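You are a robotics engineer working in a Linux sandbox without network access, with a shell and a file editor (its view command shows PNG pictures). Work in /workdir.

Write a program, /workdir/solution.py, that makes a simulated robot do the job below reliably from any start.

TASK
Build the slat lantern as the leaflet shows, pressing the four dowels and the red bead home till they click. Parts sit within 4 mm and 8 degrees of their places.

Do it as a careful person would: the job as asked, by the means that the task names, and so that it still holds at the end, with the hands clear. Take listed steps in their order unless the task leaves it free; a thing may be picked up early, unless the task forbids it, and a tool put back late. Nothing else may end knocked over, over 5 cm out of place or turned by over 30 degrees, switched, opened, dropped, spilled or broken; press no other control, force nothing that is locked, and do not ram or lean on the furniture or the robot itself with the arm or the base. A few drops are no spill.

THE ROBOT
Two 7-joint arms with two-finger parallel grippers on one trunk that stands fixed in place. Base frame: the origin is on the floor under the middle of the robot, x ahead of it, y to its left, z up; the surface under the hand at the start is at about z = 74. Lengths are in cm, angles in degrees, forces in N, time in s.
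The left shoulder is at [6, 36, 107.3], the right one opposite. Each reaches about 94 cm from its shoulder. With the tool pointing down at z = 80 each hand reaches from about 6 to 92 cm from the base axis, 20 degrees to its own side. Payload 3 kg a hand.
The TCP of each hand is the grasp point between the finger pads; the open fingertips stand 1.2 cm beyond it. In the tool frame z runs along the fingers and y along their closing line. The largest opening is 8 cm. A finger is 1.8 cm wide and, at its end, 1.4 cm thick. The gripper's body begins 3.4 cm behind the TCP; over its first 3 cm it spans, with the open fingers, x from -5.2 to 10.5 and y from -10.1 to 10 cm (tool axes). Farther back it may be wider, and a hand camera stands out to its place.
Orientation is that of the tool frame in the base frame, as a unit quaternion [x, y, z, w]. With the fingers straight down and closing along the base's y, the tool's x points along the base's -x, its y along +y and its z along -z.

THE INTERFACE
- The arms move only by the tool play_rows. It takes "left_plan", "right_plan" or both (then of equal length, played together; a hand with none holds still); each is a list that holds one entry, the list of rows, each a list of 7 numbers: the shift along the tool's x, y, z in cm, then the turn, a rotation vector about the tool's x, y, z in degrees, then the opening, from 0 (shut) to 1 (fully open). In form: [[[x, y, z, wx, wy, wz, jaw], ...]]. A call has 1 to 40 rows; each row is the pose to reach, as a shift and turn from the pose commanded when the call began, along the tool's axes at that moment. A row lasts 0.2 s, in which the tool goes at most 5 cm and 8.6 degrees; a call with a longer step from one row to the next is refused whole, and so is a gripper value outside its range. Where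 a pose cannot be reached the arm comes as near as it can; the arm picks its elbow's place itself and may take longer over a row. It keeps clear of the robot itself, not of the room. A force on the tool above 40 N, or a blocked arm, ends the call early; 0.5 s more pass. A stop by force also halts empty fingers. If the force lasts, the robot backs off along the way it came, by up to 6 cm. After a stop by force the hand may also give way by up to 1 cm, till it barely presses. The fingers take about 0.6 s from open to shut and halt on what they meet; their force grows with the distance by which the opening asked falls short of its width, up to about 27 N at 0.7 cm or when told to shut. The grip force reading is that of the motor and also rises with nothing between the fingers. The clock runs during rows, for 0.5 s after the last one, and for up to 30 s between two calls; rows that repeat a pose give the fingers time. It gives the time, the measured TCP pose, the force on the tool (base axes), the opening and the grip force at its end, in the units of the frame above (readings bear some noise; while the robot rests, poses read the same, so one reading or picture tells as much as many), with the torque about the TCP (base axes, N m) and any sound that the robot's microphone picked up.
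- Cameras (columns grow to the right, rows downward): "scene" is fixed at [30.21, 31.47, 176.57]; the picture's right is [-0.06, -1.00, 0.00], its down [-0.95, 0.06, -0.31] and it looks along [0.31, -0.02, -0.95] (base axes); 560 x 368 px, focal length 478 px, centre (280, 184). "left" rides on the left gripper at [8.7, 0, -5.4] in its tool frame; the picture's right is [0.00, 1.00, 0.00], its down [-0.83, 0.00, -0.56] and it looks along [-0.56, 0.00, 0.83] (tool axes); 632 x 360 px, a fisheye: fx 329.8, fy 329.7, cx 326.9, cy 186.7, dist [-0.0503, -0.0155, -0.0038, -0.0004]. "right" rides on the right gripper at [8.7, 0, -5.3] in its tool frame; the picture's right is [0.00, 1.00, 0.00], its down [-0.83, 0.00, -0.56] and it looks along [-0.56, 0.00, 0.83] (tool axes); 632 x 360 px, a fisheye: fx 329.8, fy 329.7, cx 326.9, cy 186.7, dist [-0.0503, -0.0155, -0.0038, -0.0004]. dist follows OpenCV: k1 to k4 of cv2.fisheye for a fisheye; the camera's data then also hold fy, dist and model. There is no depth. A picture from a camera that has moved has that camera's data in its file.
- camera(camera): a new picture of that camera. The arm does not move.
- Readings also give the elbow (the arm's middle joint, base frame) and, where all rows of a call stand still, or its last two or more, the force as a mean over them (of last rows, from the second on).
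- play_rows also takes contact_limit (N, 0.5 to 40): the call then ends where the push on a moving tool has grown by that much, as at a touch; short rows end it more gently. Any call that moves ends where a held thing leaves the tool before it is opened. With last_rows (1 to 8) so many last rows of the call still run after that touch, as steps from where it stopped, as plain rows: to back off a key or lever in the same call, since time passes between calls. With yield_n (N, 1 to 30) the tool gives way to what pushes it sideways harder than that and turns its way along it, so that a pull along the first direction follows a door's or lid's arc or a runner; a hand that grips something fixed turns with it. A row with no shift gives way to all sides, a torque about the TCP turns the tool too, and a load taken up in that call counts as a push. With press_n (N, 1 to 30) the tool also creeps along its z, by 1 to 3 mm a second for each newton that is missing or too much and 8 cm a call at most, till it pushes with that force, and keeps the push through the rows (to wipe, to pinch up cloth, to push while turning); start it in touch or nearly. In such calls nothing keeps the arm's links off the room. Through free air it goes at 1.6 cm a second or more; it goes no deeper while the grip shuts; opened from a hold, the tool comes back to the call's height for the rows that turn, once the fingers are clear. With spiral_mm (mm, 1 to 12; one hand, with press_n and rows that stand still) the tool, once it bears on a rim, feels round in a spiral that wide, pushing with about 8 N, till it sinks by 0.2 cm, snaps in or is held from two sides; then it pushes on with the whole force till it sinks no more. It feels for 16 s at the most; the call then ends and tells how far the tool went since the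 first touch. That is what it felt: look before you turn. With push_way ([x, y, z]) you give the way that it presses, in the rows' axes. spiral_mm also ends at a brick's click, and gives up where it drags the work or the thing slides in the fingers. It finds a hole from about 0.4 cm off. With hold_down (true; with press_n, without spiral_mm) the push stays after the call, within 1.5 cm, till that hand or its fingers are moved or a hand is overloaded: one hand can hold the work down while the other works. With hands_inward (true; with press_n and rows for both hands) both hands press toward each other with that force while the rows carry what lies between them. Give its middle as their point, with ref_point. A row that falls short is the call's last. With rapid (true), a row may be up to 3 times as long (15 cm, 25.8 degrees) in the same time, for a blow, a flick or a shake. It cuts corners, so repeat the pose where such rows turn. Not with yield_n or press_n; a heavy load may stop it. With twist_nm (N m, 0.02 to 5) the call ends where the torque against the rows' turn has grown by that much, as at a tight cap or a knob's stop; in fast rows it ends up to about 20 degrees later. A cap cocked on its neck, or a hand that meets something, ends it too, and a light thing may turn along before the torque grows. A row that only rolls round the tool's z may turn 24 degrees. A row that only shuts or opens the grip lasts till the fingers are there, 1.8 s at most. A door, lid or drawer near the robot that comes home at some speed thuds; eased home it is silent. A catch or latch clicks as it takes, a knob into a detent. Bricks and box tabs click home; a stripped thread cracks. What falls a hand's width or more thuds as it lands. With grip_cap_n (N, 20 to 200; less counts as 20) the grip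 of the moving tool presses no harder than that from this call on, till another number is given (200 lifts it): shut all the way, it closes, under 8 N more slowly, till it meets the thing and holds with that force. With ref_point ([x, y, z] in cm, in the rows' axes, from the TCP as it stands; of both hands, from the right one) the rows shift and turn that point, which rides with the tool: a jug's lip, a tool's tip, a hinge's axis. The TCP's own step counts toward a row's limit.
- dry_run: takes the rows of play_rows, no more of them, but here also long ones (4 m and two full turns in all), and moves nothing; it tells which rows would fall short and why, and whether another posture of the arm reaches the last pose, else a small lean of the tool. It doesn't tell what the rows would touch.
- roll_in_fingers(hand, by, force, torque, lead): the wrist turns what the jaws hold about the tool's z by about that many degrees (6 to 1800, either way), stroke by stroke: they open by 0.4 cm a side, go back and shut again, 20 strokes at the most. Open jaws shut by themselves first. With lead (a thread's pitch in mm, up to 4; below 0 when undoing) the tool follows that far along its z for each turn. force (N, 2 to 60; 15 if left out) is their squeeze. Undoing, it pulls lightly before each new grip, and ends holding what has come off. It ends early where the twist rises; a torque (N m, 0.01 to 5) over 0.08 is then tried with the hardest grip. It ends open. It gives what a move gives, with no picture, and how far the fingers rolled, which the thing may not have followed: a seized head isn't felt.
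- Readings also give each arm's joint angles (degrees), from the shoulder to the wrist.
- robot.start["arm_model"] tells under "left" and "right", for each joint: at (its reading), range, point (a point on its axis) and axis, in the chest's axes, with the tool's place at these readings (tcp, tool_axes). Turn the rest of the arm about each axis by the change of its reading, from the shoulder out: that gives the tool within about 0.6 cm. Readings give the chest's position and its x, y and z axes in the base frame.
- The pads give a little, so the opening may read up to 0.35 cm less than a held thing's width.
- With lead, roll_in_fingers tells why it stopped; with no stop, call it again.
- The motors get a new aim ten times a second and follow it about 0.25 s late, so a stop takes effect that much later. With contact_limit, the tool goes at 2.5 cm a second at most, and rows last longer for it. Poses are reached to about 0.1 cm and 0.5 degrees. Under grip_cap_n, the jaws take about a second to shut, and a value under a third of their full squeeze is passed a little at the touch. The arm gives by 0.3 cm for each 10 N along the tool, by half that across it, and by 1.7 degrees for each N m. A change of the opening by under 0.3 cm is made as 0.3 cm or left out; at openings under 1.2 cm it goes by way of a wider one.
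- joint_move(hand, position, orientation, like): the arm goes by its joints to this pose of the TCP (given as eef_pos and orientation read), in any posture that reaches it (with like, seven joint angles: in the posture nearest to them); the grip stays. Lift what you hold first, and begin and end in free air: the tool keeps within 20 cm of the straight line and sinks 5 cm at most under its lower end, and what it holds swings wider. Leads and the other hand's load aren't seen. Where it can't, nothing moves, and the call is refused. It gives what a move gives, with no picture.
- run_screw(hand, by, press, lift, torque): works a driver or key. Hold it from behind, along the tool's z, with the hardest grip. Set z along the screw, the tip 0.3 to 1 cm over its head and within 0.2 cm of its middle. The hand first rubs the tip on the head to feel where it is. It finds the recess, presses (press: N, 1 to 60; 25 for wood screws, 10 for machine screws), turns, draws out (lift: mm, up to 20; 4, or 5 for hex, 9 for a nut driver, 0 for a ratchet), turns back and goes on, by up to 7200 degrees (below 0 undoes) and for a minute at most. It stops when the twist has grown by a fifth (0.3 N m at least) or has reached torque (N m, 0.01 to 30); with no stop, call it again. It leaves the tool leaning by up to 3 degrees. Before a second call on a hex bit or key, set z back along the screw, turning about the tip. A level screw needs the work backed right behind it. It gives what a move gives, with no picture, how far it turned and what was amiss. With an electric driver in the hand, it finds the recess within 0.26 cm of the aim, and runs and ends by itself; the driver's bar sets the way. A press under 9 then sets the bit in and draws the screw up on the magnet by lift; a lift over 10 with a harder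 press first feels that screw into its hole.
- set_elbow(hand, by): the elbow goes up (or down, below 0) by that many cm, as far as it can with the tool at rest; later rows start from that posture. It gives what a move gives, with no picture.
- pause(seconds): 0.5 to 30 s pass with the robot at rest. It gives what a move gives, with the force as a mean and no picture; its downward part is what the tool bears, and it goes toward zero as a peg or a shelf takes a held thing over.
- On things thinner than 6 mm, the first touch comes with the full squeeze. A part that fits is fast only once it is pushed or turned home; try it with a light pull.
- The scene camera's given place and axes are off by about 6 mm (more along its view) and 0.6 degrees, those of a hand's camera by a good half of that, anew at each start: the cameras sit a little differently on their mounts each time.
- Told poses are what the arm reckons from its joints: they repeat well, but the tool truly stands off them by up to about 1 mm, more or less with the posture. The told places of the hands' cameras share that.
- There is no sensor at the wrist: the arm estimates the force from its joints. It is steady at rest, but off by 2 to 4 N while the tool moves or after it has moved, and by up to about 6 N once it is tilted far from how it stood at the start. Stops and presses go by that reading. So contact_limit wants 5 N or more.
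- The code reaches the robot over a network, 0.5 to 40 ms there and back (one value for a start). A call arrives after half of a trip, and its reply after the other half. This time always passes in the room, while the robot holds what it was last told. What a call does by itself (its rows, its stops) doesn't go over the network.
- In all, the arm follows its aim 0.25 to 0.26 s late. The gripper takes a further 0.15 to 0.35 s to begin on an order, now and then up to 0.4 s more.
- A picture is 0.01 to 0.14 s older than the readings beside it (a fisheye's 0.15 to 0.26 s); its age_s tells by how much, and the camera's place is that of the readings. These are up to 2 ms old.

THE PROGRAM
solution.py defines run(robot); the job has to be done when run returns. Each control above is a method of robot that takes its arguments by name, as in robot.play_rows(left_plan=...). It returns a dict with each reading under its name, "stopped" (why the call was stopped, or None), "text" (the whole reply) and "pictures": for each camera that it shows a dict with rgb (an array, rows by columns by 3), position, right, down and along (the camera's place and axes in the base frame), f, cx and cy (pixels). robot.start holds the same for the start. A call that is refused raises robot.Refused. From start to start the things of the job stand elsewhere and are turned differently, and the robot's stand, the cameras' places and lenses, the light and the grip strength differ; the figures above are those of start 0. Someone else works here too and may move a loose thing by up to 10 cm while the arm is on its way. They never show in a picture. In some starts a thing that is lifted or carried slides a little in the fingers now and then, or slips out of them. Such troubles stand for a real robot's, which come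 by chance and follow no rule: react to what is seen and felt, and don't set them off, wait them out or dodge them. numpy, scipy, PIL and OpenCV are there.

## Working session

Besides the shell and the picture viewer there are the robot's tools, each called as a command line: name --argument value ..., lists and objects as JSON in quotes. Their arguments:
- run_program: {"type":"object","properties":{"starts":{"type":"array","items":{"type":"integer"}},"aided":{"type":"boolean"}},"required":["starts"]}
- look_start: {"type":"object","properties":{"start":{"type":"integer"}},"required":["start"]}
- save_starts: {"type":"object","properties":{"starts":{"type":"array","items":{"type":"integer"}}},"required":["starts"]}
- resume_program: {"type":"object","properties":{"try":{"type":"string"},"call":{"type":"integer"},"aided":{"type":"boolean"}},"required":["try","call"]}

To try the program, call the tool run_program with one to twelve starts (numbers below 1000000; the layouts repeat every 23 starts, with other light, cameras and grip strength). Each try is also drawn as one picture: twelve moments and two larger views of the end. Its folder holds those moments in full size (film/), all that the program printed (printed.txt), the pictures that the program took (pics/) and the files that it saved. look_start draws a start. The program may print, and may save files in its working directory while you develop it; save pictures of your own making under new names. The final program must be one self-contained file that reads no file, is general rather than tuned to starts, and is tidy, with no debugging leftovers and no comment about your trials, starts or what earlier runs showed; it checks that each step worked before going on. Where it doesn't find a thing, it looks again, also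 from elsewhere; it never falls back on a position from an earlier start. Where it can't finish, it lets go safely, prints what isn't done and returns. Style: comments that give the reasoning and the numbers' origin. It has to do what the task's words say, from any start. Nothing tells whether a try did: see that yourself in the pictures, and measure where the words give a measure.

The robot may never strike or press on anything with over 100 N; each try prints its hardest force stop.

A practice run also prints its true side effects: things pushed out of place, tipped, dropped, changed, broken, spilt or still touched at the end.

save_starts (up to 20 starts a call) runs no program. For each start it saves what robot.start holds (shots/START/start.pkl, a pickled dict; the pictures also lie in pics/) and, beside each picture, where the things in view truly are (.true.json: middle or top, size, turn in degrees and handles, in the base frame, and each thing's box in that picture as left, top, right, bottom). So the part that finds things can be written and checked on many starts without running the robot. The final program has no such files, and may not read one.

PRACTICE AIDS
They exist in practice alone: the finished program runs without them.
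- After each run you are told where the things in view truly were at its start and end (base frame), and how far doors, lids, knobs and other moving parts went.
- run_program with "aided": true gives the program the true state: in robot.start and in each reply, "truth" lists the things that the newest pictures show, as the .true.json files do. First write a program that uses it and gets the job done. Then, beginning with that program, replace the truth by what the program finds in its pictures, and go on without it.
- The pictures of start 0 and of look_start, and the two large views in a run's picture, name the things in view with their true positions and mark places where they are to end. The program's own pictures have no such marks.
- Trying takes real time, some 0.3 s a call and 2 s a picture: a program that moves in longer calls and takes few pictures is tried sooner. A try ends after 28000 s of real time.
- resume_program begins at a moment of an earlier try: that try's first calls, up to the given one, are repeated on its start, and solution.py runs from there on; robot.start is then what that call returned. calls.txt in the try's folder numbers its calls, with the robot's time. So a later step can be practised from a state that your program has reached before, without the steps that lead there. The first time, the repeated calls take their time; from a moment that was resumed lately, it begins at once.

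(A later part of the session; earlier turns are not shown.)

```bash
cd /workdir && cat dev/parts/30_vision.py dev/parts/40_arms.py
```

```text
# ---------------------------------------------------------------------------------------------
# Pictures
# ---------------------------------------------------------------------------------------------
# Hue (degrees) and saturation of each material once the table has been balanced to grey. The
# ranges are wide enough for shaded sides and for highlights, where the red channel clips.
COLOURS = {"red": ((-20, 10), (0.42, 2)), "orange": ((12, 37), (0.59, 2)),
           "yellow": ((38, 70), (0.54, 2)), "green": ((105, 165), (0.28, 2)),
           "glass": ((90, 165), (0.17, 2)), "blue": ((205, 250), (0.24, 2)),
           "brown": ((7, 28), (0.22, 0.66)), "wood": ((25, 100), (0.13, 0.64)),
           "dull": ((-999, 999), (-1, 0.25))}


class Camera:
    """What is learnt about a hand's camera: its mount's error and its colour cast."""

    def __init__(self):
        self.mount = np.zeros(6)  # a shift and a turn, in the camera's own axes
        self.grey = None


def sample(image, pixels):
    """The image's values at pixels of any shape (..., 2); zero outside."""
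    flat = np.asarray(pixels, np.float32).reshape(-1, 2)
    padded = np.vstack([flat, np.zeros((-len(flat) % 512, 2), np.float32)]).reshape(-1, 512, 2)
    values = cv2.remap(image, padded, None, cv2.INTER_LINEAR).reshape(-1, *image.shape[2:])
    return values[:len(flat)].reshape(*np.shape(pixels)[:-1], *image.shape[2:])


class View:
    """A picture of a hand's fisheye camera. hands are the grippers, which may hide things."""

    def __init__(self, picture, camera, hands=()):
        self.camera, self.hands = camera, list(hands)
        self.rgb = cv2.GaussianBlur(picture["rgb"].astype(np.float32), (0, 0), 0.6)
        axes = np.array([picture["right"], picture["down"], picture["along"]], float).T
        self.told = Pose(picture["position"], Rotation.from_matrix(axes).as_matrix())
        self.focal = np.array([picture["f"], picture["fy"]])
        self.centre = np.array([picture["cx"], picture["cy"]])
        self.lens = np.array(picture["dist"], float)
        self.maps = {}
        if camera.grey is None:
            camera.grey = self.table_colour()

    @property
    def pose(self):
        mount = self.camera.mount
        return self.told @ Pose(mount[:3], from_vector(mount[3:]))

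    def project(self, points):
        """The pixels of points, by OpenCV's fisheye model; far outside for those behind."""
        own = self.pose.inward(points)
        off = norm(own[..., :2]) + 1e-9
        angle = np.arctan2(off, own[..., 2])
        bent = np.where(angle < 1.3, angle * np.polyval([*self.lens[::-1], 1], angle ** 2), 9.0)
        return self.centre + self.focal * own[..., :2] * (bent / off)[..., None]

    def shows(self, points, things=(), border=3):
        """Which points lie in the picture (within the lens' bright circle) and are not hidden."""
        pixels, eye = self.project(points), self.pose.pos
        size = np.array(self.rgb.shape[1::-1])
        seen = ((pixels > border) & (pixels < size - 1 - border)).all(-1)
        seen &= norm((pixels - self.centre) / self.focal) < 0.93
        for thing in [*self.hands, *things]:
            if seen.any():
                seen[seen] = ~thing.hides(eye, points[seen])
        return seen

    def table_colour(self):
        """The colour of the table, which fills most of a picture taken from high above it."""
        spots = np.mgrid[-14:15, -20:21, 0:1].reshape(3, -1).T.astype(float)
        ahead = self.told.rot[:, 2]
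        spots += self.told.pos + ahead * (TABLE - self.told.pos[2]) / ahead[2]
        colours = sample(self.rgb, self.project(spots[self.shows(spots)]))
        bright = colours.max(1)
        colours = colours[(colours.min(1) > 0.64 * bright) & (bright < 250) & (bright > 60)]
        return np.median(colours / colours[:, 1:2], 0).astype(np.float32)

    def colour(self, name):
        """How well each pixel has a colour, from 0 to 1. White and the glass's tint go by contrast alone."""
        if "hsv" not in self.maps:
            self.maps["hsv"] = cv2.cvtColor(self.rgb / self.camera.grey / 255, cv2.COLOR_RGB2HSV)
        if name not in self.maps:
            hue, strength, value = cv2.split(self.maps["hsv"])
            if name == "white":
                self.maps[name] = 4 * np.log(self.rgb[..., 1:].mean(-1) + 10)
            elif name == "tint":
                self.maps[name] = 3.5 * np.log((self.rgb[..., 1] + 10) / (self.rgb[..., 0] + 10))
            else:
                (h0, h1), (s0, s1) = COLOURS[name]
                hue = np.where(hue > 300, hue - 360, hue)
                self.maps[name] = (np.clip(np.minimum(hue - h0, h1 - hue) / 4 + 0.5, 0, 1)
                                   * np.clip(np.minimum(strength - s0, s1 - strength) / 0.08 + 0.5, 0, 1)
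                                   * np.clip(value / 0.04 - 0.5, 0, 1)).astype(np.float32)
        return self.maps[name]


# ---------------------------------------------------------------------------------------------
# Fitting a model to the edges in pictures
# ---------------------------------------------------------------------------------------------
def outline(solid, pose, view, spacing=5.0):
    """Points on a solid's outline, in its own frame, and the outline's outward normals in the picture."""
    eye = pose.inward(view.pose.pos)
    rays = unit(solid.corners - eye)
    ahead = unit(rays.mean(0))
    across = unit(np.cross(ahead, np.eye(3)[np.argmin(np.abs(ahead))]))
    flat = rays @ np.array([across, np.cross(ahead, across)]).T / np.maximum(rays @ ahead, 0.02)[:, None]
    ring = solid.corners[cv2.convexHull((flat * 1000).astype(np.float32), returnPoints=False)[:, 0]]
    ring = np.vstack([ring, ring[:1]])
    rays = unit(ring - eye)
    run = np.r_[0, np.cumsum(norm(np.diff(rays, axis=0)))] * view.focal[0]
    count = int(np.clip(run[-1] / spacing, 28, 160))
    marks = (np.arange(count) + 0.5) * run[-1] / count
    points, before, after = (np.stack([np.interp(marks + d, run, ring[:, i]) for i in range(3)], 1)
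                             for d in (0, -1.5, 1.5))
    here, back, forth = (view.project(pose.outward(p)) for p in (points, before, after))
    along = unit(forth - back)
    normals = np.stack([along[:, 1], -along[:, 0]], 1)
    inward = view.project(pose.outward(points + 0.01 * ((solid.low + solid.high) / 2 - points))) - here
    normals *= -np.sign((normals * inward).sum(1))[:, None]
    straight = (unit(forth - here) * unit(here - back)).sum(1) > 0.9  # corners are blurred away
    return points[straight], normals[straight]


class Edges:
    """Where a thing's outline is found in one view, within reach (cm) of where it is expected."""

    def __init__(self, thing, view, reach, others=()):
        self.thing, self.view = thing, view
        found = [self.search(s, reach, others) for s in thing.solids if s.colour]
        self.expected = sum(f[0] for f in found)
        self.points, self.normals, self.pixels = (np.vstack([f[i] for f in found]) for i in (1, 2, 3))

    def search(self, solid, reach, others):
        view, pose = self.view, self.thing.pose
        points, normals = outline(solid, pose, view)
        own = [s for s in self.thing.solids if s is not solid and s.low[2] >= solid.high[2] - 1e-6]
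        hiding = [t for t in others if t is not self.thing]
        seen = view.shows(pose.outward(points), hiding + ([Thing("rest", pose, own)] if own else []))
        points, normals = points[seen], normals[seen]
        if len(points) == 0:
            return 0, points, normals, normals
        places = pose.outward(points)
        pixels = view.project(places)
        span = np.clip(reach * view.focal[0] / norm(places - view.pose.pos), 2.0, 40.0)
        steps = np.arange(-np.ceil(span.max()) - 4, np.ceil(span.max()) + 4.1, 0.5)
        lines = pixels[:, None] + steps[:, None] * normals[:, None]
        # First the step from the thing's colour to another one, the nearest of equal ones.
        step = np.r_[np.ones(5), np.zeros(3), -np.ones(5)] / 5
        fall = ndimage.correlate1d(sample(view.colour(solid.colour), lines), step, axis=1, mode="nearest")
        fall *= fall >= ndimage.maximum_filter1d(fall, 7, axis=1)
        near = np.abs(steps) / span[:, None]
        best = np.argmax(np.where(near <= 1, np.minimum(fall, 1) * (1 - 0.35 * near), -1), 1)
        rows = np.arange(len(points))
        good = fall[rows, best] > 0.35
        # Then, to a fraction of a pixel, the steepest change of the picture itself next to it.
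        side = np.stack([normals[:, 1], -normals[:, 0]], 1)[:, None]
        rgb = sum(sample(view.rgb, lines + k * side) for k in (-1, 0, 1))
        slope = norm(ndimage.gaussian_filter1d(rgb, 1.3, axis=1, order=1))
        peak = np.argmax(np.where(np.abs(steps - steps[best][:, None]) <= 2.0, slope, -1), 1)
        a, b, c = (slope[rows, peak + k] for k in (-1, 0, 1))
        good &= (b >= a) & (b >= c)
        offset = steps[peak] + 0.25 * np.clip((a - c) / np.minimum(a - 2 * b + c, -1e-6), -1, 1)
        pixels = pixels + offset[:, None] * normals
        return len(points), points[good], normals[good], pixels[good]

    def errors(self):
        """How far, in pixels, the model's outline lies outside the edges found."""
        model = self.view.project(self.thing.pose.outward(self.points))
        return ((model - self.pixels) * self.normals).sum(1)


# How far a pose may be off, for its shifts and its turns about the thing's own axes (0: fixed).
ON_TABLE = (3, 3, 0, 0, 0, 30)
ROUND = (3, 3, 0, 0, 0, 0)
MOUNT = (0.3, 0.3, 0.5, 0.35, 0.35, 0.35)  # the given errors of a camera's mount


def adjust(edges, freedom, cameras=(), start=None):
    """Moves things (and cameras' mounts) so that the models' outlines lie on the edges.

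    freedom gives for each thing how far it may be off the pose in start. Edges count as good to
    half a pixel, and those far off count little.
    """
    things = list(freedom)
    start = start or {t: t.pose for t in things}
    scales = np.array([freedom[t] for t in things] + [MOUNT] * len(cameras), float).reshape(-1, 6)
    free = scales > 0
    now = np.zeros(scales.shape)
    for i, thing in enumerate(things):
        pivot = Pose(thing.centre)
        change = (start[thing] @ pivot).inverse() @ thing.pose @ pivot
        now[i] = np.r_[change.pos, to_vector(change.rot)]
    for i, camera in enumerate(cameras):
        now[len(things) + i] = camera.mount

    def errors(x):
        now[free] = x * scales[free]
        for thing, row in zip(things, now):
            thing.pose = (start[thing] @ Pose(thing.centre + row[:3], from_vector(row[3:]))
                          @ Pose(-thing.centre))
        for camera, row in zip(cameras, now[len(things):]):
            camera.mount = row.copy()
        return np.concatenate([e.errors() for e in edges]) / 0.5

    x = now[free] / scales[free]
    for _ in range(3):  # Gauss-Newton steps, each with its weights found by iteration
        off, step = errors(x), np.zeros(len(x))
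        slopes = np.array([errors(x + d) - off for d in 0.001 * np.eye(len(x))]) / 0.001
        for _ in range(12):
            # Edges count fully up to the typical error, so that a model that is far off is drawn in.
            left = off + step @ slopes
            soft = max(1.5, np.percentile(np.abs(left), 60)) if len(left) else 1.5
            weighted = slopes / (1 + (left / soft) ** 2)
            step = np.linalg.solve(weighted @ slopes.T + np.eye(len(x)), -weighted @ off - x)
        x = x + step
        if np.abs(step @ slopes).max(initial=0) < 1:
            break
    errors(x)


def agreement(edges):
    """The share of the expected outline that was found within 1.5 pixels (or 0.6 mm, close up)."""
    hits = 0
    for e in edges:
        near = e.view.focal[0] * 0.06 / norm(e.thing.pose.outward(e.points) - e.view.pose.pos)
        hits += (np.abs(e.errors()) < np.maximum(near, 1.5)).sum()
    return hits / max(sum(e.expected for e in edges), 12)


def fit(thing, views, freedom, others=(), reaches=(0.8, 0.4, 0.2), riders=()):
    """Fits a thing, with parts seated on it, to views, searching ever closer; gives the agreement."""
    def edges(reach):
        return [Edges(t, view, reach, others) for t in (thing, *riders) for view in views]

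    start = {thing: thing.pose}
    for reach in reaches:
        found = edges(reach)
        if sum(len(e.points) for e in found) < 8:
            return 0.0
        adjust(found, {thing: freedom}, start=start)
    return agreement(edges(0.2))
# ---------------------------------------------------------------------------------------------
# The arms
# ---------------------------------------------------------------------------------------------
# From the arm's model: the wrist joint lies 20.7 behind the TCP and 8.8 off the tool's axis, on
# the shoulder's side. Upper arm and forearm span 71.9 when straight; at 71 the elbow still bends
# by 18 degrees.
WRIST_BACK, WRIST_OFF = 20.7, 8.8
UPPER_ARM, FOREARM, STRETCH = 32.66, 39.28, 71.0
# The last joint goes from -209 to 119. Near its ends the arm swings its elbow out, toward the wall.
ROLL_MIDDLE, ROLL_PLAY = -45.0, 140.0
ROW_TURN = 7.5  # of the 8.6 degrees that a row may turn


class Arm:
    """One arm: its readings, its shape and its moves. load is what it holds, in the tool frame."""

    def __init__(self, robot, side):
        self.robot, self.side = robot, side
        self.sign = 1 if side == "left" else -1
        self.shoulder = np.array([6.0, 36.0 * self.sign, 107.3])
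        # Its rest is out of the other hand's way and, on the left, clear of the wall and the door.
        self.rest = tool([52, 34 if side == "left" else -42, TABLE + 29])
        self.camera, self.load, self.jaw, self.clicked = Camera(), None, 1.0, False
        # The wrist's housing stands out by 12.5 toward the other arm and by 5.8 on the outer side.
        # The forearm joins it on the inner side and fills out toward the elbow.
        inner, outer = -12.5 * self.sign, 5.8 * self.sign
        self.wrist_shape = Thing("wrist", Pose(), [post(5.4, *sorted((inner, outer)))])
        self.forearm_shape = Thing("forearm", Pose(), [
            Box([-5.5, min(inner, edge), start], [5.5, max(inner, edge), end])
            for edge, start, end in ((0, 3, 11), (outer / 2, 11, 17), (outer, 17, 28))])
        self.note(robot.start)

    def note(self, reply):
        def reading(name):
            return np.array(reply[f"{self.side}_{name}"], float)

        self.pose = Pose(reading("eef_pos"), Rotation.from_quat(reading("orientation")).as_matrix())
        self.width, self.force = float(reading("width")), reading("wrist_force")
        self.joints, self.elbow = reading("joint angles"), reading("elbow")
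        self.clicked |= bool(re.search(r"heard:.*(snap|click)", reply["text"]))
        self.text = reply["text"]  # DEV

    # --- geometry ---
    def wrist(self, pose):
        """The frame of the wrist joint: z along the tool, x toward the shoulder."""
        on_axis = frame(pose.outward([0, 0, -WRIST_BACK]), pose.rot[:, 2], self.shoulder - pose.pos)
        return on_axis @ Pose([WRIST_OFF, 0, 0])

    def roll(self, pose):
        """The last joint's angle at a pose, from the middle of its range."""
        return wrap(self.sign * heading(pose.inward(self.shoulder)) - ROLL_MIDDLE)

    def spare(self, pose):
        """How much farther the arm could stretch than it has to."""
        x, y, z = pose.inward(self.shoulder)
        return STRETCH - np.hypot(np.hypot(x, y) - WRIST_OFF, z + WRIST_BACK)

    def reaches(self, pose):
        return self.spare(pose) >= 0 and abs(self.roll(pose)) <= ROLL_PLAY

    def drawn_in(self, pose):
        """The pose, shifted toward the shoulder as far as it takes to reach it."""
        while self.spare(pose) < 0:
            pose = pose.shifted(0.5 * unit((self.shoulder - pose.pos) * [1, 1, 0]))
        return pose

    def body(self, pose):
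        """Hand, wrist and forearm at a pose, with the elbow up."""
        wrist = self.wrist(pose)
        chord = frame(wrist.pos, self.shoulder - wrist.pos, UP)
        span = norm(self.shoulder - wrist.pos)
        rise = np.arccos(min((FOREARM ** 2 + span ** 2 - UPPER_ARM ** 2) / (2 * FOREARM * span), 1))
        forearm = chord @ Pose(rot=turn("y", np.degrees(rise)))
        return [HAND.at(pose), self.wrist_shape.at(wrist @ Pose(rot=turn("x", -90))),
                self.forearm_shape.at(forearm)]

    def finger_pair(self, pose=None, width=None, fat=0.0):
        width = self.width if width is None else width
        return fingers(round(width, 1), fat).at(pose or self.pose)

    def carried(self, pose=None):
        return self.load.at((pose or self.pose) @ self.load.pose)

    def line(self, start, goal, pace):
        """Poses from start to goal, pace apart, with half steps at both ends.

        The turn about the vertical goes the way round that the last joint allows.
        """
        leans = [swing(-UP, p.rot[:, 2]) for p in (start, goal)]
        yaws = []
        for pose, lean in zip((start, goal), leans):
            middle = heading(pose.pos - self.shoulder) + self.sign * ROLL_MIDDLE
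            yaws.append(middle + wrap(heading((from_vector(-lean) @ pose.rot @ DOWN)[:, 0]) - middle))
        turned = abs(yaws[1] - yaws[0]) + norm(leans[1] - leans[0])
        count = int(np.ceil(max(norm(goal.pos - start.pos) / pace, turned / ROW_TURN, 1)))
        shares = [*((np.arange(count) + 0.5) / count), 1.0]
        return [Pose(start.pos + s * (goal.pos - start.pos),
                     from_vector(leans[0] + s * (leans[1] - leans[0]))
                     @ turn("z", yaws[0] + s * (yaws[1] - yaws[0])) @ DOWN) for s in shares]

    # --- moves ---
    def play(self, poses, **options):
        """Goes through poses; gives the reason of a stop, or None.

        Rows are reckoned from the measured pose: in free air it is the commanded one, and after a
        stop or a press it is all that is known.
        """
        while poses:
            back, rows = self.pose.inverse(), []
            for pose in poses[:40]:
                step = back @ pose
                rows.append([*map(float, step.pos), *map(float, to_vector(step.rot)), self.jaw])
                if norm(rows[-1][3:6]) > 165:  # a rotation vector flips over at 180 degrees
                    break
            poses = poses[len(rows):]
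            reply = self.robot.play_rows(**{self.side + "_plan": [rows]}, **options)
            self.note(reply)
            if reply["stopped"]:
                return reply["stopped"]
        return None

    def move(self, *goals, pace=3.5, settle=0, **options):
        """Goes along straight lines; settle is a number of rows to stand still for at the end."""
        poses = [self.pose]
        for goal in goals:
            poses += self.line(poses[-1], goal, pace)
        return self.play(poses[1:] + poses[-1:] * settle, **options)

    def set_fingers(self, width, **options):
        """Opens to a width; 0 shuts them."""
        self.jaw = float(np.clip(width / 8, 0, 1))
        self.play([self.pose] * 3, **options)

    def picture(self):
        return self.robot.camera(camera=self.side)["pictures"][self.side]
```

```bash
cd /workdir; cat dev/trace.py; cat dev/build.sh; cat dev/tr.sh; cat dev/plan_all.sh; cat dev/plan_test.py
```

```text
import pickle as _pickle, time as _time
np.set_printoptions(precision=2, suppress=True, linewidth=200)
_log = []
_calls = [0]
def trace(*a):
    def f(x):
        if isinstance(x, Pose): return f"({x.pos[0]:.2f},{x.pos[1]:.2f},{x.pos[2]:.2f} r{np.round(to_vector(x.rot),1)})"
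        if isinstance(x, (float, np.floating)): return f"{x:.2f}"
        return str(x)
    with open("trace.txt", "a") as o: o.write(f"[{_calls[0]}] " + " ".join(f(x) for x in a) + "\n")
def snap(tag, views, things):
    ims = []
    for v in views:
        im = cv2.resize(v.rgb.astype(np.uint8), None, fx=1.5, fy=1.5, interpolation=cv2.INTER_CUBIC)
        for t in things:
            for s in t.solids:
                p, n = outline(s, t.pose, v, 4); P = t.pose.outward(p)
                if len(P):
                    for u in v.project(P[v.shows(P)]): cv2.circle(im, tuple(int(k) for k in ((u + .5) * 1.5 - .5).round()), 0, (0, 255, 255), -1)
        ims.append(im[::-1, ::-1])
    cv2.imwrite(f"s{_calls[0]:04d}_{tag.replace(' ', '_')}.jpg", np.hstack(ims)[..., ::-1], [1, 92])
def keep(b):
    _pickle.dump(dict(calls=_calls[0], mounts=[(a.camera.mount, a.camera.grey, a.jaw) for a in (b.left, b.right)], room=(b.room.corner.pos, b.room.foot.pos),
        loose=[(t.name, t.pose.pos, t.pose.rot) for t in b.loose], seated=[(t.name, t.holder.name, t.place.pos, t.place.rot) for t in b.seated]), open(f"state{_calls[0]:04d}.pkl", "wb"))
def restore(b, path):
    d = _pickle.load(open(path, "rb")); _calls[0] = d["calls"]
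    for a, (m, g, j) in zip((b.left, b.right), d["mounts"]): a.camera.mount, a.camera.grey, a.jaw = m, g, j
    b.room = Room(Pose(d["room"][0]), Pose(d["room"][1]))
    b.loose = [Thing(n, Pose(p, r)) for n, p, r in d["loose"]]
    b.seated = [Seated(n, b.named(h)[0], Pose(p, r)) for n, h, p, r in d["seated"]]
class Spy:
    def __init__(s, r): s._r = r; s.start = r.start; s.Refused = r.Refused
    def __getattr__(s, n):
        def call(**k):
            _calls[0] += 1
            r = getattr(s._r, n)(**k)
            with open("replies.txt", "a") as o: o.write(f"[{_calls[0]}] {n} { {a: b for a, b in k.items() if 'plan' not in a} }\n{r['text']}\n")
            return r
        return call
#!/bin/bash
# build.sh [extra files]   dev build;   build.sh final   strips the DEV lines
cd /workdir; : > solution.py
first=1; extra="$@"; [ "$1" = final ] && extra=""
for f in dev/parts/*.py $extra; do [ $first = 1 ] || printf '\n\n' >> solution.py; first=0; cat $f >> solution.py; done
if [ "$1" = final ]; then sed -i '/# DEV$/d' solution.py; else printf '\n\n' >> solution.py; cat dev/trace.py >> solution.py; fi
python3 -m py_compile solution.py && wc -l solution.py
#!/bin/bash
# tr.sh RUN [grep pattern]
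sed 's/; the commanded pose now.*got//; s/the force on the tool changed by as much as was asked/touch/; s/stopped in row \([0-9]*\) (\(left\|right\) hand):/stop@\1/' /workdir/runs/$1*/trace.txt | grep -E "${2:-.}" | cut -c1-${3:-260}
#!/bin/bash
cd /workdir; L="${@:-$(seq 0 22)}"
echo $L | tr ' ' '\n' | OMP_NUM_THREADS=1 xargs -P2 -I{} sh -c 'timeout 200 python3 dev/plan_test.py {} 2>&1 | tail -3 | grep . || echo {} TIMEOUT' | sort -n | sed 's/ddp12 ddp20 ddp28 ddp36/D4/'
import sys,time; sys.path.insert(0,'/workdir/dev')
from lib import *
class R: pass
LEAF={3:(84,19.2),14:(84,17.3)}
def setup(s):
    r=R();r.start=pickle.load(open(f'/workdir/shots/{s}/start.pkl','rb'))
    P=Planner(r);o=offset(s);f=LEAF.get(s,(83.4,16))
    P.room=Room(standing(51.95,51.75+o),standing(f[0],f[1]+o))
    P.loose=[t for t in truethings(s) if t.name!='dowel'];rack=Thing('rack',standing(79.5,-6.5+o,90));P.loose.append(rack)
    P.seated=[Seated('dowel',rack,Pose([k*4,0,.4])) for k in(-1.5,-.5,.5,1.5)]
    for c in SURV:
        if c%23==s: P.loose+=[Thing(n,Pose(p,r)) for n,p,r in pickle.load(open(f'/workdir/dev/cal/cal{c}.pkl','rb'))[1] if n=='bead']
    P.left.pose=tool([52,34,101]);P.right.pose=tool([52,-42,101])
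    return P
def act(P,things,build,log):
    o=P.first_move(things,build)
    if o is None: log.append(f'NONE({things[0].name}@{[tuple(t.pose.pos[:2].round(1).tolist()) for t in things]})');raise Trouble
    t=o.thing;tag=f'{t.name[0]+t.name.split()[-1][0]}{"R" if o.arm is P.right else ""}'+(f'p{o.grip.pitch}' if o.grip.pitch else '')+(f'o{o.grip.offset}' if o.grip.offset else '')
    o.arm.width=o.grip.opening
    if not P.route(o.arm,approach(o.grip.pose)[0]): tag+='!noroute'
    if o.action=='slide':
        t.pose=t.pose.shifted(o.goal);log.append(f'SLIDE{o.goal[:2].round().astype(int)}:{tag}');return False
    load=held(t,o.grip.pose);o.arm.width=GRIPS[t.kind][0]
    (P.loose if t in P.loose else P.seated).remove(t)
    keep=o.arm.pose;o.arm.pose=lift_off(o.arm,o.grip.pose)[-1];o.arm.load=load
    try:
        if o.action=='shift':
            p=o.goal
            if not P.route(o.arm,(p@load.pose.inverse()).lifted(2)): tag+='!nocarry'
            t.pose=p;P.loose.append(t);log.append('SHIFT:'+tag);return False
        pl=o.goal
        if not P.route(o.arm,(P.base.pose@pl@load.pose.inverse()).lifted(entry(t.name)[0]+0.8-pl.pos[2])): tag+='!nocarry'
        P.seated.append(Seated(t.name,P.base,pl));log.append(tag if tag[2:] else '.');return True
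    finally: o.arm.pose=keep;o.arm.load=None
if __name__=='__main__':
  for s in [int(a) for a in sys.argv[1:]]:
    P=setup(s);log=[];t0=time.time()
    for name in ['tea light','shade']+['dowel']*4+[c+' slat' for c in LAYERS for _ in(0,1)]+['roof','bead']:
        try:
            for k in range(8*(name=='shade')):
                H=[t for t in P.loose if P.hemmed_in(t)]
                if not H: break
                log.append('hem')
                try: act(P,H,False,log)
                except Trouble: break
            for k in range(12):
                T=[t for t in P.things if t.name==name and t not in P.on(P.base)]
                if not T or act(P,T,True,log): break
            else: log.append('LOOP');break
        except Trouble:
            if name!='tea light': break
            P.loose.remove(T[0])
    print(s,f'{time.time()-t0:.0f}s',' '.join(log),flush=True)
```

```bash
cd /workdir && cat dev/parts/50_finding.py dev/parts/60_bench.py
```

```text
# ---------------------------------------------------------------------------------------------
# Finding things
# ---------------------------------------------------------------------------------------------
def find_leaflet(views):
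    """The middle of the leaflet's foot: where its border is brightest against its surroundings."""
    def border(inset):
        half, up = LEAFLET_WIDE / 2 - inset, np.linspace(2, 14, 9)
        sides = [np.stack([0 * up, 0 * up + y, up], 1) for y in (-half, half)]
        foot = [[0, y, inset] for y in np.linspace(-19, 19, 18)]
        return leaflet(Pose()).pose.outward(np.vstack([*sides, foot]))

    def contrast(feet, inset):
        total, count = 0, 0
        for view in views:
            inner, outer = (feet[:, None] + border(d) for d in (inset, -inset))
            seen = (view.shows(inner.reshape(-1, 3)) & view.shows(outer.reshape(-1, 3))).reshape(len(feet), -1)
            white = view.colour("white")
            rise = sample(white, view.project(inner)) - sample(white, view.project(outer))
            total, count = total + (np.clip(rise, -1, 1) * seen).sum(1), count + seen.sum(1)
        return total / np.maximum(count, 24)

    # The first search covers all places from which the parts in front of it could be reached.
    best = np.array([82.0, 16.0, TABLE])
    for long, wide, step in ((14, 24, 0.7), (1, 1, 0.1)):
        feet = best + np.mgrid[-long:long:step, -wide:wide:step, 0:1].reshape(3, -1).T
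        scores = contrast(feet, max(step, 0.3))
        best = feet[np.argmax(scores)]
    return Pose(best) if scores.max() > 0.3 else None


def find_room(views):
    """The room, from the leaflet and from the two edges of the table that lie near it."""
    foot = find_leaflet(views)
    if foot is None:
        return None

    def edge(lines, across):
        """The line along which the brightness steps most steadily, away from coloured things."""
        steps = 0
        for view in views:
            sides = [view.project(lines + d * np.array(across)) for d in (-0.25, 0.25, -0.9, 0.9)]
            white = [sample(view.colour("white"), side) for side in sides]
            step = white[0] - white[1] - (white[2] - white[3]) * 0.25 / 0.9  # less a shadow's even slope
            step *= np.min([sample(view.colour("dull"), side) for side in sides], 0)
            step *= view.shows(lines.reshape(-1, 3), [leaflet(foot)], 8).reshape(step.shape)
            steps = steps + np.abs(np.clip(step, -0.1, 0.1).mean(1)) + np.abs(np.median(step, 1))
        return lines[np.argmax(steps), 0]

    side = foot.outward(np.mgrid[-26:16:0.5, 28:44:0.1, 0:1].transpose(2, 1, 3, 0)[:, :, 0])
    front = foot.outward(np.mgrid[-38:-25:0.1, -15:25:0.5, 0:1].transpose(1, 2, 3, 0)[:, :, 0])
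    return Room(standing(edge(front, [1, 0, 0])[0], edge(side, [0, 1, 0])[1]), foot)


# How each kind is sought from above: its colour, the height at which it is cut, and the length
# and width of that cut (no width: a disc). Of the shade, which is clear, only the rim is sure to show.
LOOKS = {"base": ("brown", BASE_HIGH, BASE_SIDE, BASE_SIDE),
         "roof": ("wood", ROOF_HIGH, ROOF_SIDE, ROOF_SIDE),
         "rack": ("wood", RACK_HIGH, RACK_LONG, RACK_WIDE),
         "shade": ("glass", SHADE_HIGH, 2 * SHADE_RADIUS, None),
         **{c + " slat": (c, SLAT_HIGH, SLAT_LONG, SLAT_WIDE) for c in LAYERS},
         "tea light": ("white", LIGHT_HIGH, 2 * LIGHT_RADIUS, None),
         "bead": ("red", SLAT_HIGH, 2 * BEAD_RADIUS, None)}
CELL = 1 / 3


def stencil(long, wide, yaw, hollow):
    """A filter that gives the mean within a shape less the mean over a band around it."""
    half = int((np.hypot(long, wide or 0) / 2 + 1.5) / CELL)
    points = np.mgrid[-half:half + 1, -half:half + 1, 0:1].transpose(1, 2, 3, 0)[:, :, 0] * CELL
    shape = block(long, wide, 99) if wide else post(long / 2, 0, 99)
    out = shape.distance(points @ turn("z", yaw) + 50 * UP)
    inside, band = np.clip(0.5 - out / CELL, 0, 1), (out > 0.35) & (out < 1.2)
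    inside *= (out > -0.35) | (not hollow)
    return (inside / inside.sum() - band / band.sum()).astype(np.float32)


class Overview:
    """The table as seen from above, put together from several views."""

    def __init__(self, views, room):
        self.views, self.room, self.cuts = views, room, {}
        cells = np.mgrid[-3:TABLE_DEEP + 2:CELL, -OWN_WIDE - 3:3:CELL, 0:1]
        self.grid = room.corner.outward(cells.transpose(1, 2, 3, 0)[:, :, 0])

    def sheet(self, colour, height):
        """The colour's map on a level plane; near and steep views count most."""
        if height not in self.cuts:
            points, cut = self.grid.reshape(-1, 3) + height * UP, []
            for view in self.views:
                ray = view.pose.pos - points
                weight = view.shows(points, [self.room.leaflet]) * (ray[:, 2] / norm(ray) ** 2) ** 2
                cut.append((view.project(points), weight))
            self.cuts[height] = cut
        total = sum(weight * sample(view.colour(colour), pixels)
                    for view, (pixels, weight) in zip(self.views, self.cuts[height]))
        weights = sum(weight for _, weight in self.cuts[height])
        sheet = np.where(weights > 0, total / (weights + 1e-12), np.median(total / (weights + 1e-12)))
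        return sheet.reshape(self.grid.shape[:2]).astype(np.float32)

    def guesses(self, name, known):
        """Likely poses of a kind of thing, the best first, away from the known things."""
        colour, height, long, wide = LOOKS[name]
        sheet = self.sheet(colour, height)
        yaws = np.arange(0, 90 if wide == long else 180, 5) if wide else [0]
        scores = np.array([cv2.filter2D(sheet, -1, stencil(long, wide, yaw, name == "shade"))
                           for yaw in yaws])
        score = scores.max(0) * self.room.on_table(self.grid, 0.3)
        for thing in known:
            score[thing.distance(self.grid + 0.2 * UP) < 0.5] = 0
        for _ in range(6):
            cell = np.unravel_index(np.argmax(score), score.shape)
            if score[cell] < 0.22:
                return
            guess = Thing(name, standing(*self.grid[cell][:2], yaws[np.argmax(scores[:, cell[0], cell[1]])]))
            yield guess
            score[guess.distance(self.grid + 0.2 * UP) < 0.8] = 0


def best_views(thing, views, others, count=5):
    """The nearest views that show much of a thing."""
    def shown(view):
        return view.shows(thing.skin()[::7], [t for t in others if t is not thing]).mean() > 0.45

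    return sorted(filter(shown, views), key=lambda v: norm(v.pose.pos - thing.middle))[:count]


def freedom_of(thing):
    """How a thing that stands on the table can be out of place."""
    return ROUND if thing.is_round else ON_TABLE


def has_flame(light, views):
    """Tells the tea light from other bright spots."""
    flame = light.pose.outward([[0, 0, z] for z in (2.1, 2.4, 2.7)])
    return np.mean([sample(v.colour("dull"), v.project(flame)).mean() for v in views]) < 0.5


def find(names, views, room, known=(), count=5):
    """Seeks one thing for each of the names and fits it to count views; gives those found."""
    overview, found = Overview(views, room), []
    for name in (n for n in LOOKS if n in names):
        wanted = names.count(name)
        for guess in overview.guesses(name, [*known, *found]):
            others = [*known, *found, room.leaflet]
            seen_in = best_views(guess, views, others, count)
            if not seen_in or fit(guess, seen_in, freedom_of(guess), others, (1.0, 0.5, 0.3)) < 0.45:
                continue
            if any(t.distance(guess.middle) < 0.3 for t in [*known, *found]):
                continue
            if name == "tea light" and not has_flame(guess, seen_in):
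                continue
            found.append(guess)
            wanted -= 1
            if not wanted:
                break
    return found


def is_mark(name):
    """Things with long, sharp edges serve as marks for the calibration."""
    return name.split()[-1] in ("base", "roof", "slat")


def calibrate(views, things):
    """Fits the cameras' mounts, together with the marks, to views from several sides."""
    marks = [t for t in things if is_mark(t.name)]
    cameras = list({id(v.camera): v.camera for v in views}.values())
    for reach in (0.8, 0.4, 0.25):
        edges = [Edges(t, v, reach, things) for t in marks for v in views
                 if norm(t.middle - v.pose.pos) < 38]
        adjust(edges, {t: ON_TABLE for t in marks}, cameras)


def along_grain(base, views, others):
    """The base's pose with its x axis along the grain, where the brightness varies least."""
    spots = np.mgrid[-5.6:5.7:0.4, -5.6:5.7:0.4, 0:1].transpose(1, 2, 3, 0)[:, :, 0]
    bare = (norm(spots) > RING_RADIUS + 0.7) & (np.abs(np.abs(spots[..., :2]) - HOLE).max(-1) > 0.9)
    points, streaks = base.pose.outward(spots + UP * BASE_HIGH), np.zeros(2)
    for view in best_views(base, views, others, 3):
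        seen = bare & view.shows(points.reshape(-1, 3), [t for t in others if t is not base]).reshape(bare.shape)
        white = np.where(seen, sample(view.colour("white"), view.project(points)), np.nan)
        streaks += [np.nanmedian(np.abs(w[4:] - 2 * w[2:-2] + w[:-4])) for w in (white, white.T)]
    return base.pose @ Pose(rot=turn("z", 90 * np.argmin(streaks)))
# ---------------------------------------------------------------------------------------------
# The bench: what lies where, and how the hands get about
# ---------------------------------------------------------------------------------------------
# Clearances. Things are known to about 0.15 cm, the room and the hand's own shape to about 0.4.
FINGER_ROOM, BODY_ROOM, TRAVEL_ROOM = 0.15, 0.55, 0.7
TOUCH = 10.0  # a push that counts as a touch; the force reading is off by up to 6 N

# Where the hands look from, as seen from the table's near left corner: x, y, z, yaw, pitch. The
# yaws differ widely because only a turn about the vertical shows how a camera sits in its mount.
LOOKOUTS = {"left": [(6, -16, 23, 0, 0), (20, -14, 28, 0, -10), (18, -30, 21, -70, 0),
                     (16, -36, 20, 0, 0), (18, -42, 21, 55, 0), (8, -52, 25, -15, 0)],
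            "right": [(6, -64, 26, 0, 0), (24, -68, 28, 0, -5), (12, -50, 22, 55, 0),
                      (14, -58, 23, -30, 0)]}
KIT = ["base", "roof", "rack", "shade", "tea light", "bead"] + [c + " slat" for c in LAYERS] * 2


class Bench:
    def __init__(self, robot):
        self.robot = robot
        self.left, self.right = Arm(robot, "left"), Arm(robot, "right")
        self.room = None
        self.loose = []  # what stands on the table
        self.seated = []  # what sits in the rack or on the base

    def other(self, arm):
        return self.right if arm is self.left else self.left

    @property
    def things(self):
        return self.loose + self.seated

    def named(self, name):
        return [t for t in self.loose if t.name == name]

    def on(self, holder):
        return [t for t in self.seated if t.holder is holder]

    # --- getting about ---
    def space(self, arm=None, without=(), also=()):
        """What is in the way; with an arm, the other arm too."""
        large = [*self.room.furniture, *also]
        if arm:
            other = self.other(arm)
            large += [*other.body(other.pose), other.finger_pair()]
        return Space([t for t in self.things if t not in without], large)

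    @staticmethod
    def in_way(arm, space, pose, width=None, load=None, room=None):
        """The things that the arm comes too near to at a pose; room is the clearance for all of it."""
        found = space.touched(arm.finger_pair(pose, width), room or FINGER_ROOM)
        for body in arm.body(pose):
            found |= space.touched(body, room or BODY_ROOM)
        if load:
            found |= space.touched(load.at(pose @ load.pose), room or FINGER_ROOM)
        return found

    def ways(self, arm, goal):
        """Ways to a goal: over the top, ever higher, straight or by a place with room to turn in."""
        top = max(arm.pose.pos[2], goal.pos[2])
        for height in (top, top + 3, top + 7, top + 12):
            first, last = (arm.drawn_in(Pose([*p.pos[:2], height], p.rot)) for p in (arm.pose, goal))
            yield [first, last, goal]
            middle = self.room.corner.inward((first.pos + last.pos) / 2)
            for x, y in ((middle[0], -18), (12, -18), (8, -26)):
                via = self.room.corner.outward([min(x, middle[0]), min(y, middle[1]), middle[2]])
                yield [first, *(arm.drawn_in(Pose(via, p.rot)) for p in (first, last)), last, goal]

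    def route(self, arm, goal):
        """A free way to a goal, with as much room as can be had, or None."""
        if not arm.reaches(goal):
            return None
        space = self.space(arm)

        def too_near(pose, room):
            return self.in_way(arm, space, pose, load=arm.load, room=room)

        def free(pose, room, near):
            found = too_near(pose, room)
            return arm.spare(pose) > -0.5 and found <= near and not (found and too_near(pose, 0.1) - stuck)

        stuck = too_near(arm.pose, 0.1)
        for room in TRAVEL_ROOMS:
            # What the hand is near to at either end can't be given that much room on the way.
            near = too_near(arm.pose, room) | too_near(goal, room)
            for way in self.ways(arm, goal):
                way = [b for a, b in zip([arm.pose] + way, way) if b is goal or not a.close_to(b)]
                if all(free(p, room, near) for a, b in zip([arm.pose] + way, way) for p in arm.line(a, b, 1.4)):
                    return way
        return None

    def travel(self, arm, goal):
        """Takes a hand to a goal in free air and lets it come to rest there."""
        way = self.route(arm, goal)
        if way is None:
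            self.park(self.other(arm))
            way = self.route(arm, goal)
        if way is None:
            raise Trouble(f"there is no free way for the {arm.side} hand")
        stopped = arm.move(*way, settle=2)
        if stopped:
            raise Trouble(f"the {arm.side} hand was stopped on its way ({stopped})")
        if not arm.pose.close_to(goal):
            raise Trouble(f"the {arm.side} hand fell short of its goal")

    def park(self, arm):
        """Takes a hand out of the other one's way, to the front of its own shoulder."""
        spot = tool([52, 34 if arm is self.left else -42, TABLE + 27])
        way = None if arm.pose.close_to(spot) else self.route(arm, spot)
        if way:
            arm.move(*way, pace=4.5)

    # --- looking ---
    def look(self, arm):
        other = self.other(arm)
        hands = [arm.finger_pair(fat=0.15), other.finger_pair(fat=0.3), *other.body(other.pose)]
        return View(arm.picture(), arm.camera, hands)

    def tour(self):
        """Pictures of the whole table, from all lookouts that can be got to."""
        views = []
        for arm in (self.left, self.right):
            for x, y, z, yaw, pitch in LOOKOUTS[arm.side]:
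                spot = arm.drawn_in(self.room.corner @ tool([x, y, z], yaw, pitch))
                if self.route(arm, spot):
                    self.travel(arm, spot)
                    views.append(self.look(arm))
            self.park(arm)
        return views

    def survey(self):
        """Finds the room and the kit, and calibrates the cameras on it."""
        # Nothing is known yet but that the hands start in free air, high over the table's front.
        self.right.move(tool([52, -42, TABLE + 29]))
        for y, pitch in ((22, 8), (12, 15), (30, 15)):
            self.left.move(tool([56, y, TABLE + 31], 0, pitch), settle=2)
            first = self.look(self.left)
            self.room = find_room([first])
            if self.room:
                break
        else:
            raise Trouble("the leaflet isn't to be seen")
        views = [first] + self.tour()
        self.room = find_room(views) or self.room
        # Until the cameras are calibrated their views disagree, so each mark is sought in one alone.
        calibrate(views, find([n for n in KIT if is_mark(n)], views, self.room, count=1))
        self.room = find_room(views) or self.room
        self.loose = find(KIT, views, self.room)
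        calibrate(views, self.loose)
        for thing in self.loose:
            fit(thing, best_views(thing, views, self.things), freedom_of(thing), self.things, (0.3,))
        for base in self.named("base"):
            base.pose = along_grain(base, views, self.things)
        for rack in self.named("rack"):
            self.seated += [Seated("dowel", rack, Pose([k * RACK_PITCH, 0, RACK_FLOOR]))
                            for k in (-1.5, -0.5, 0.5, 1.5)]
```

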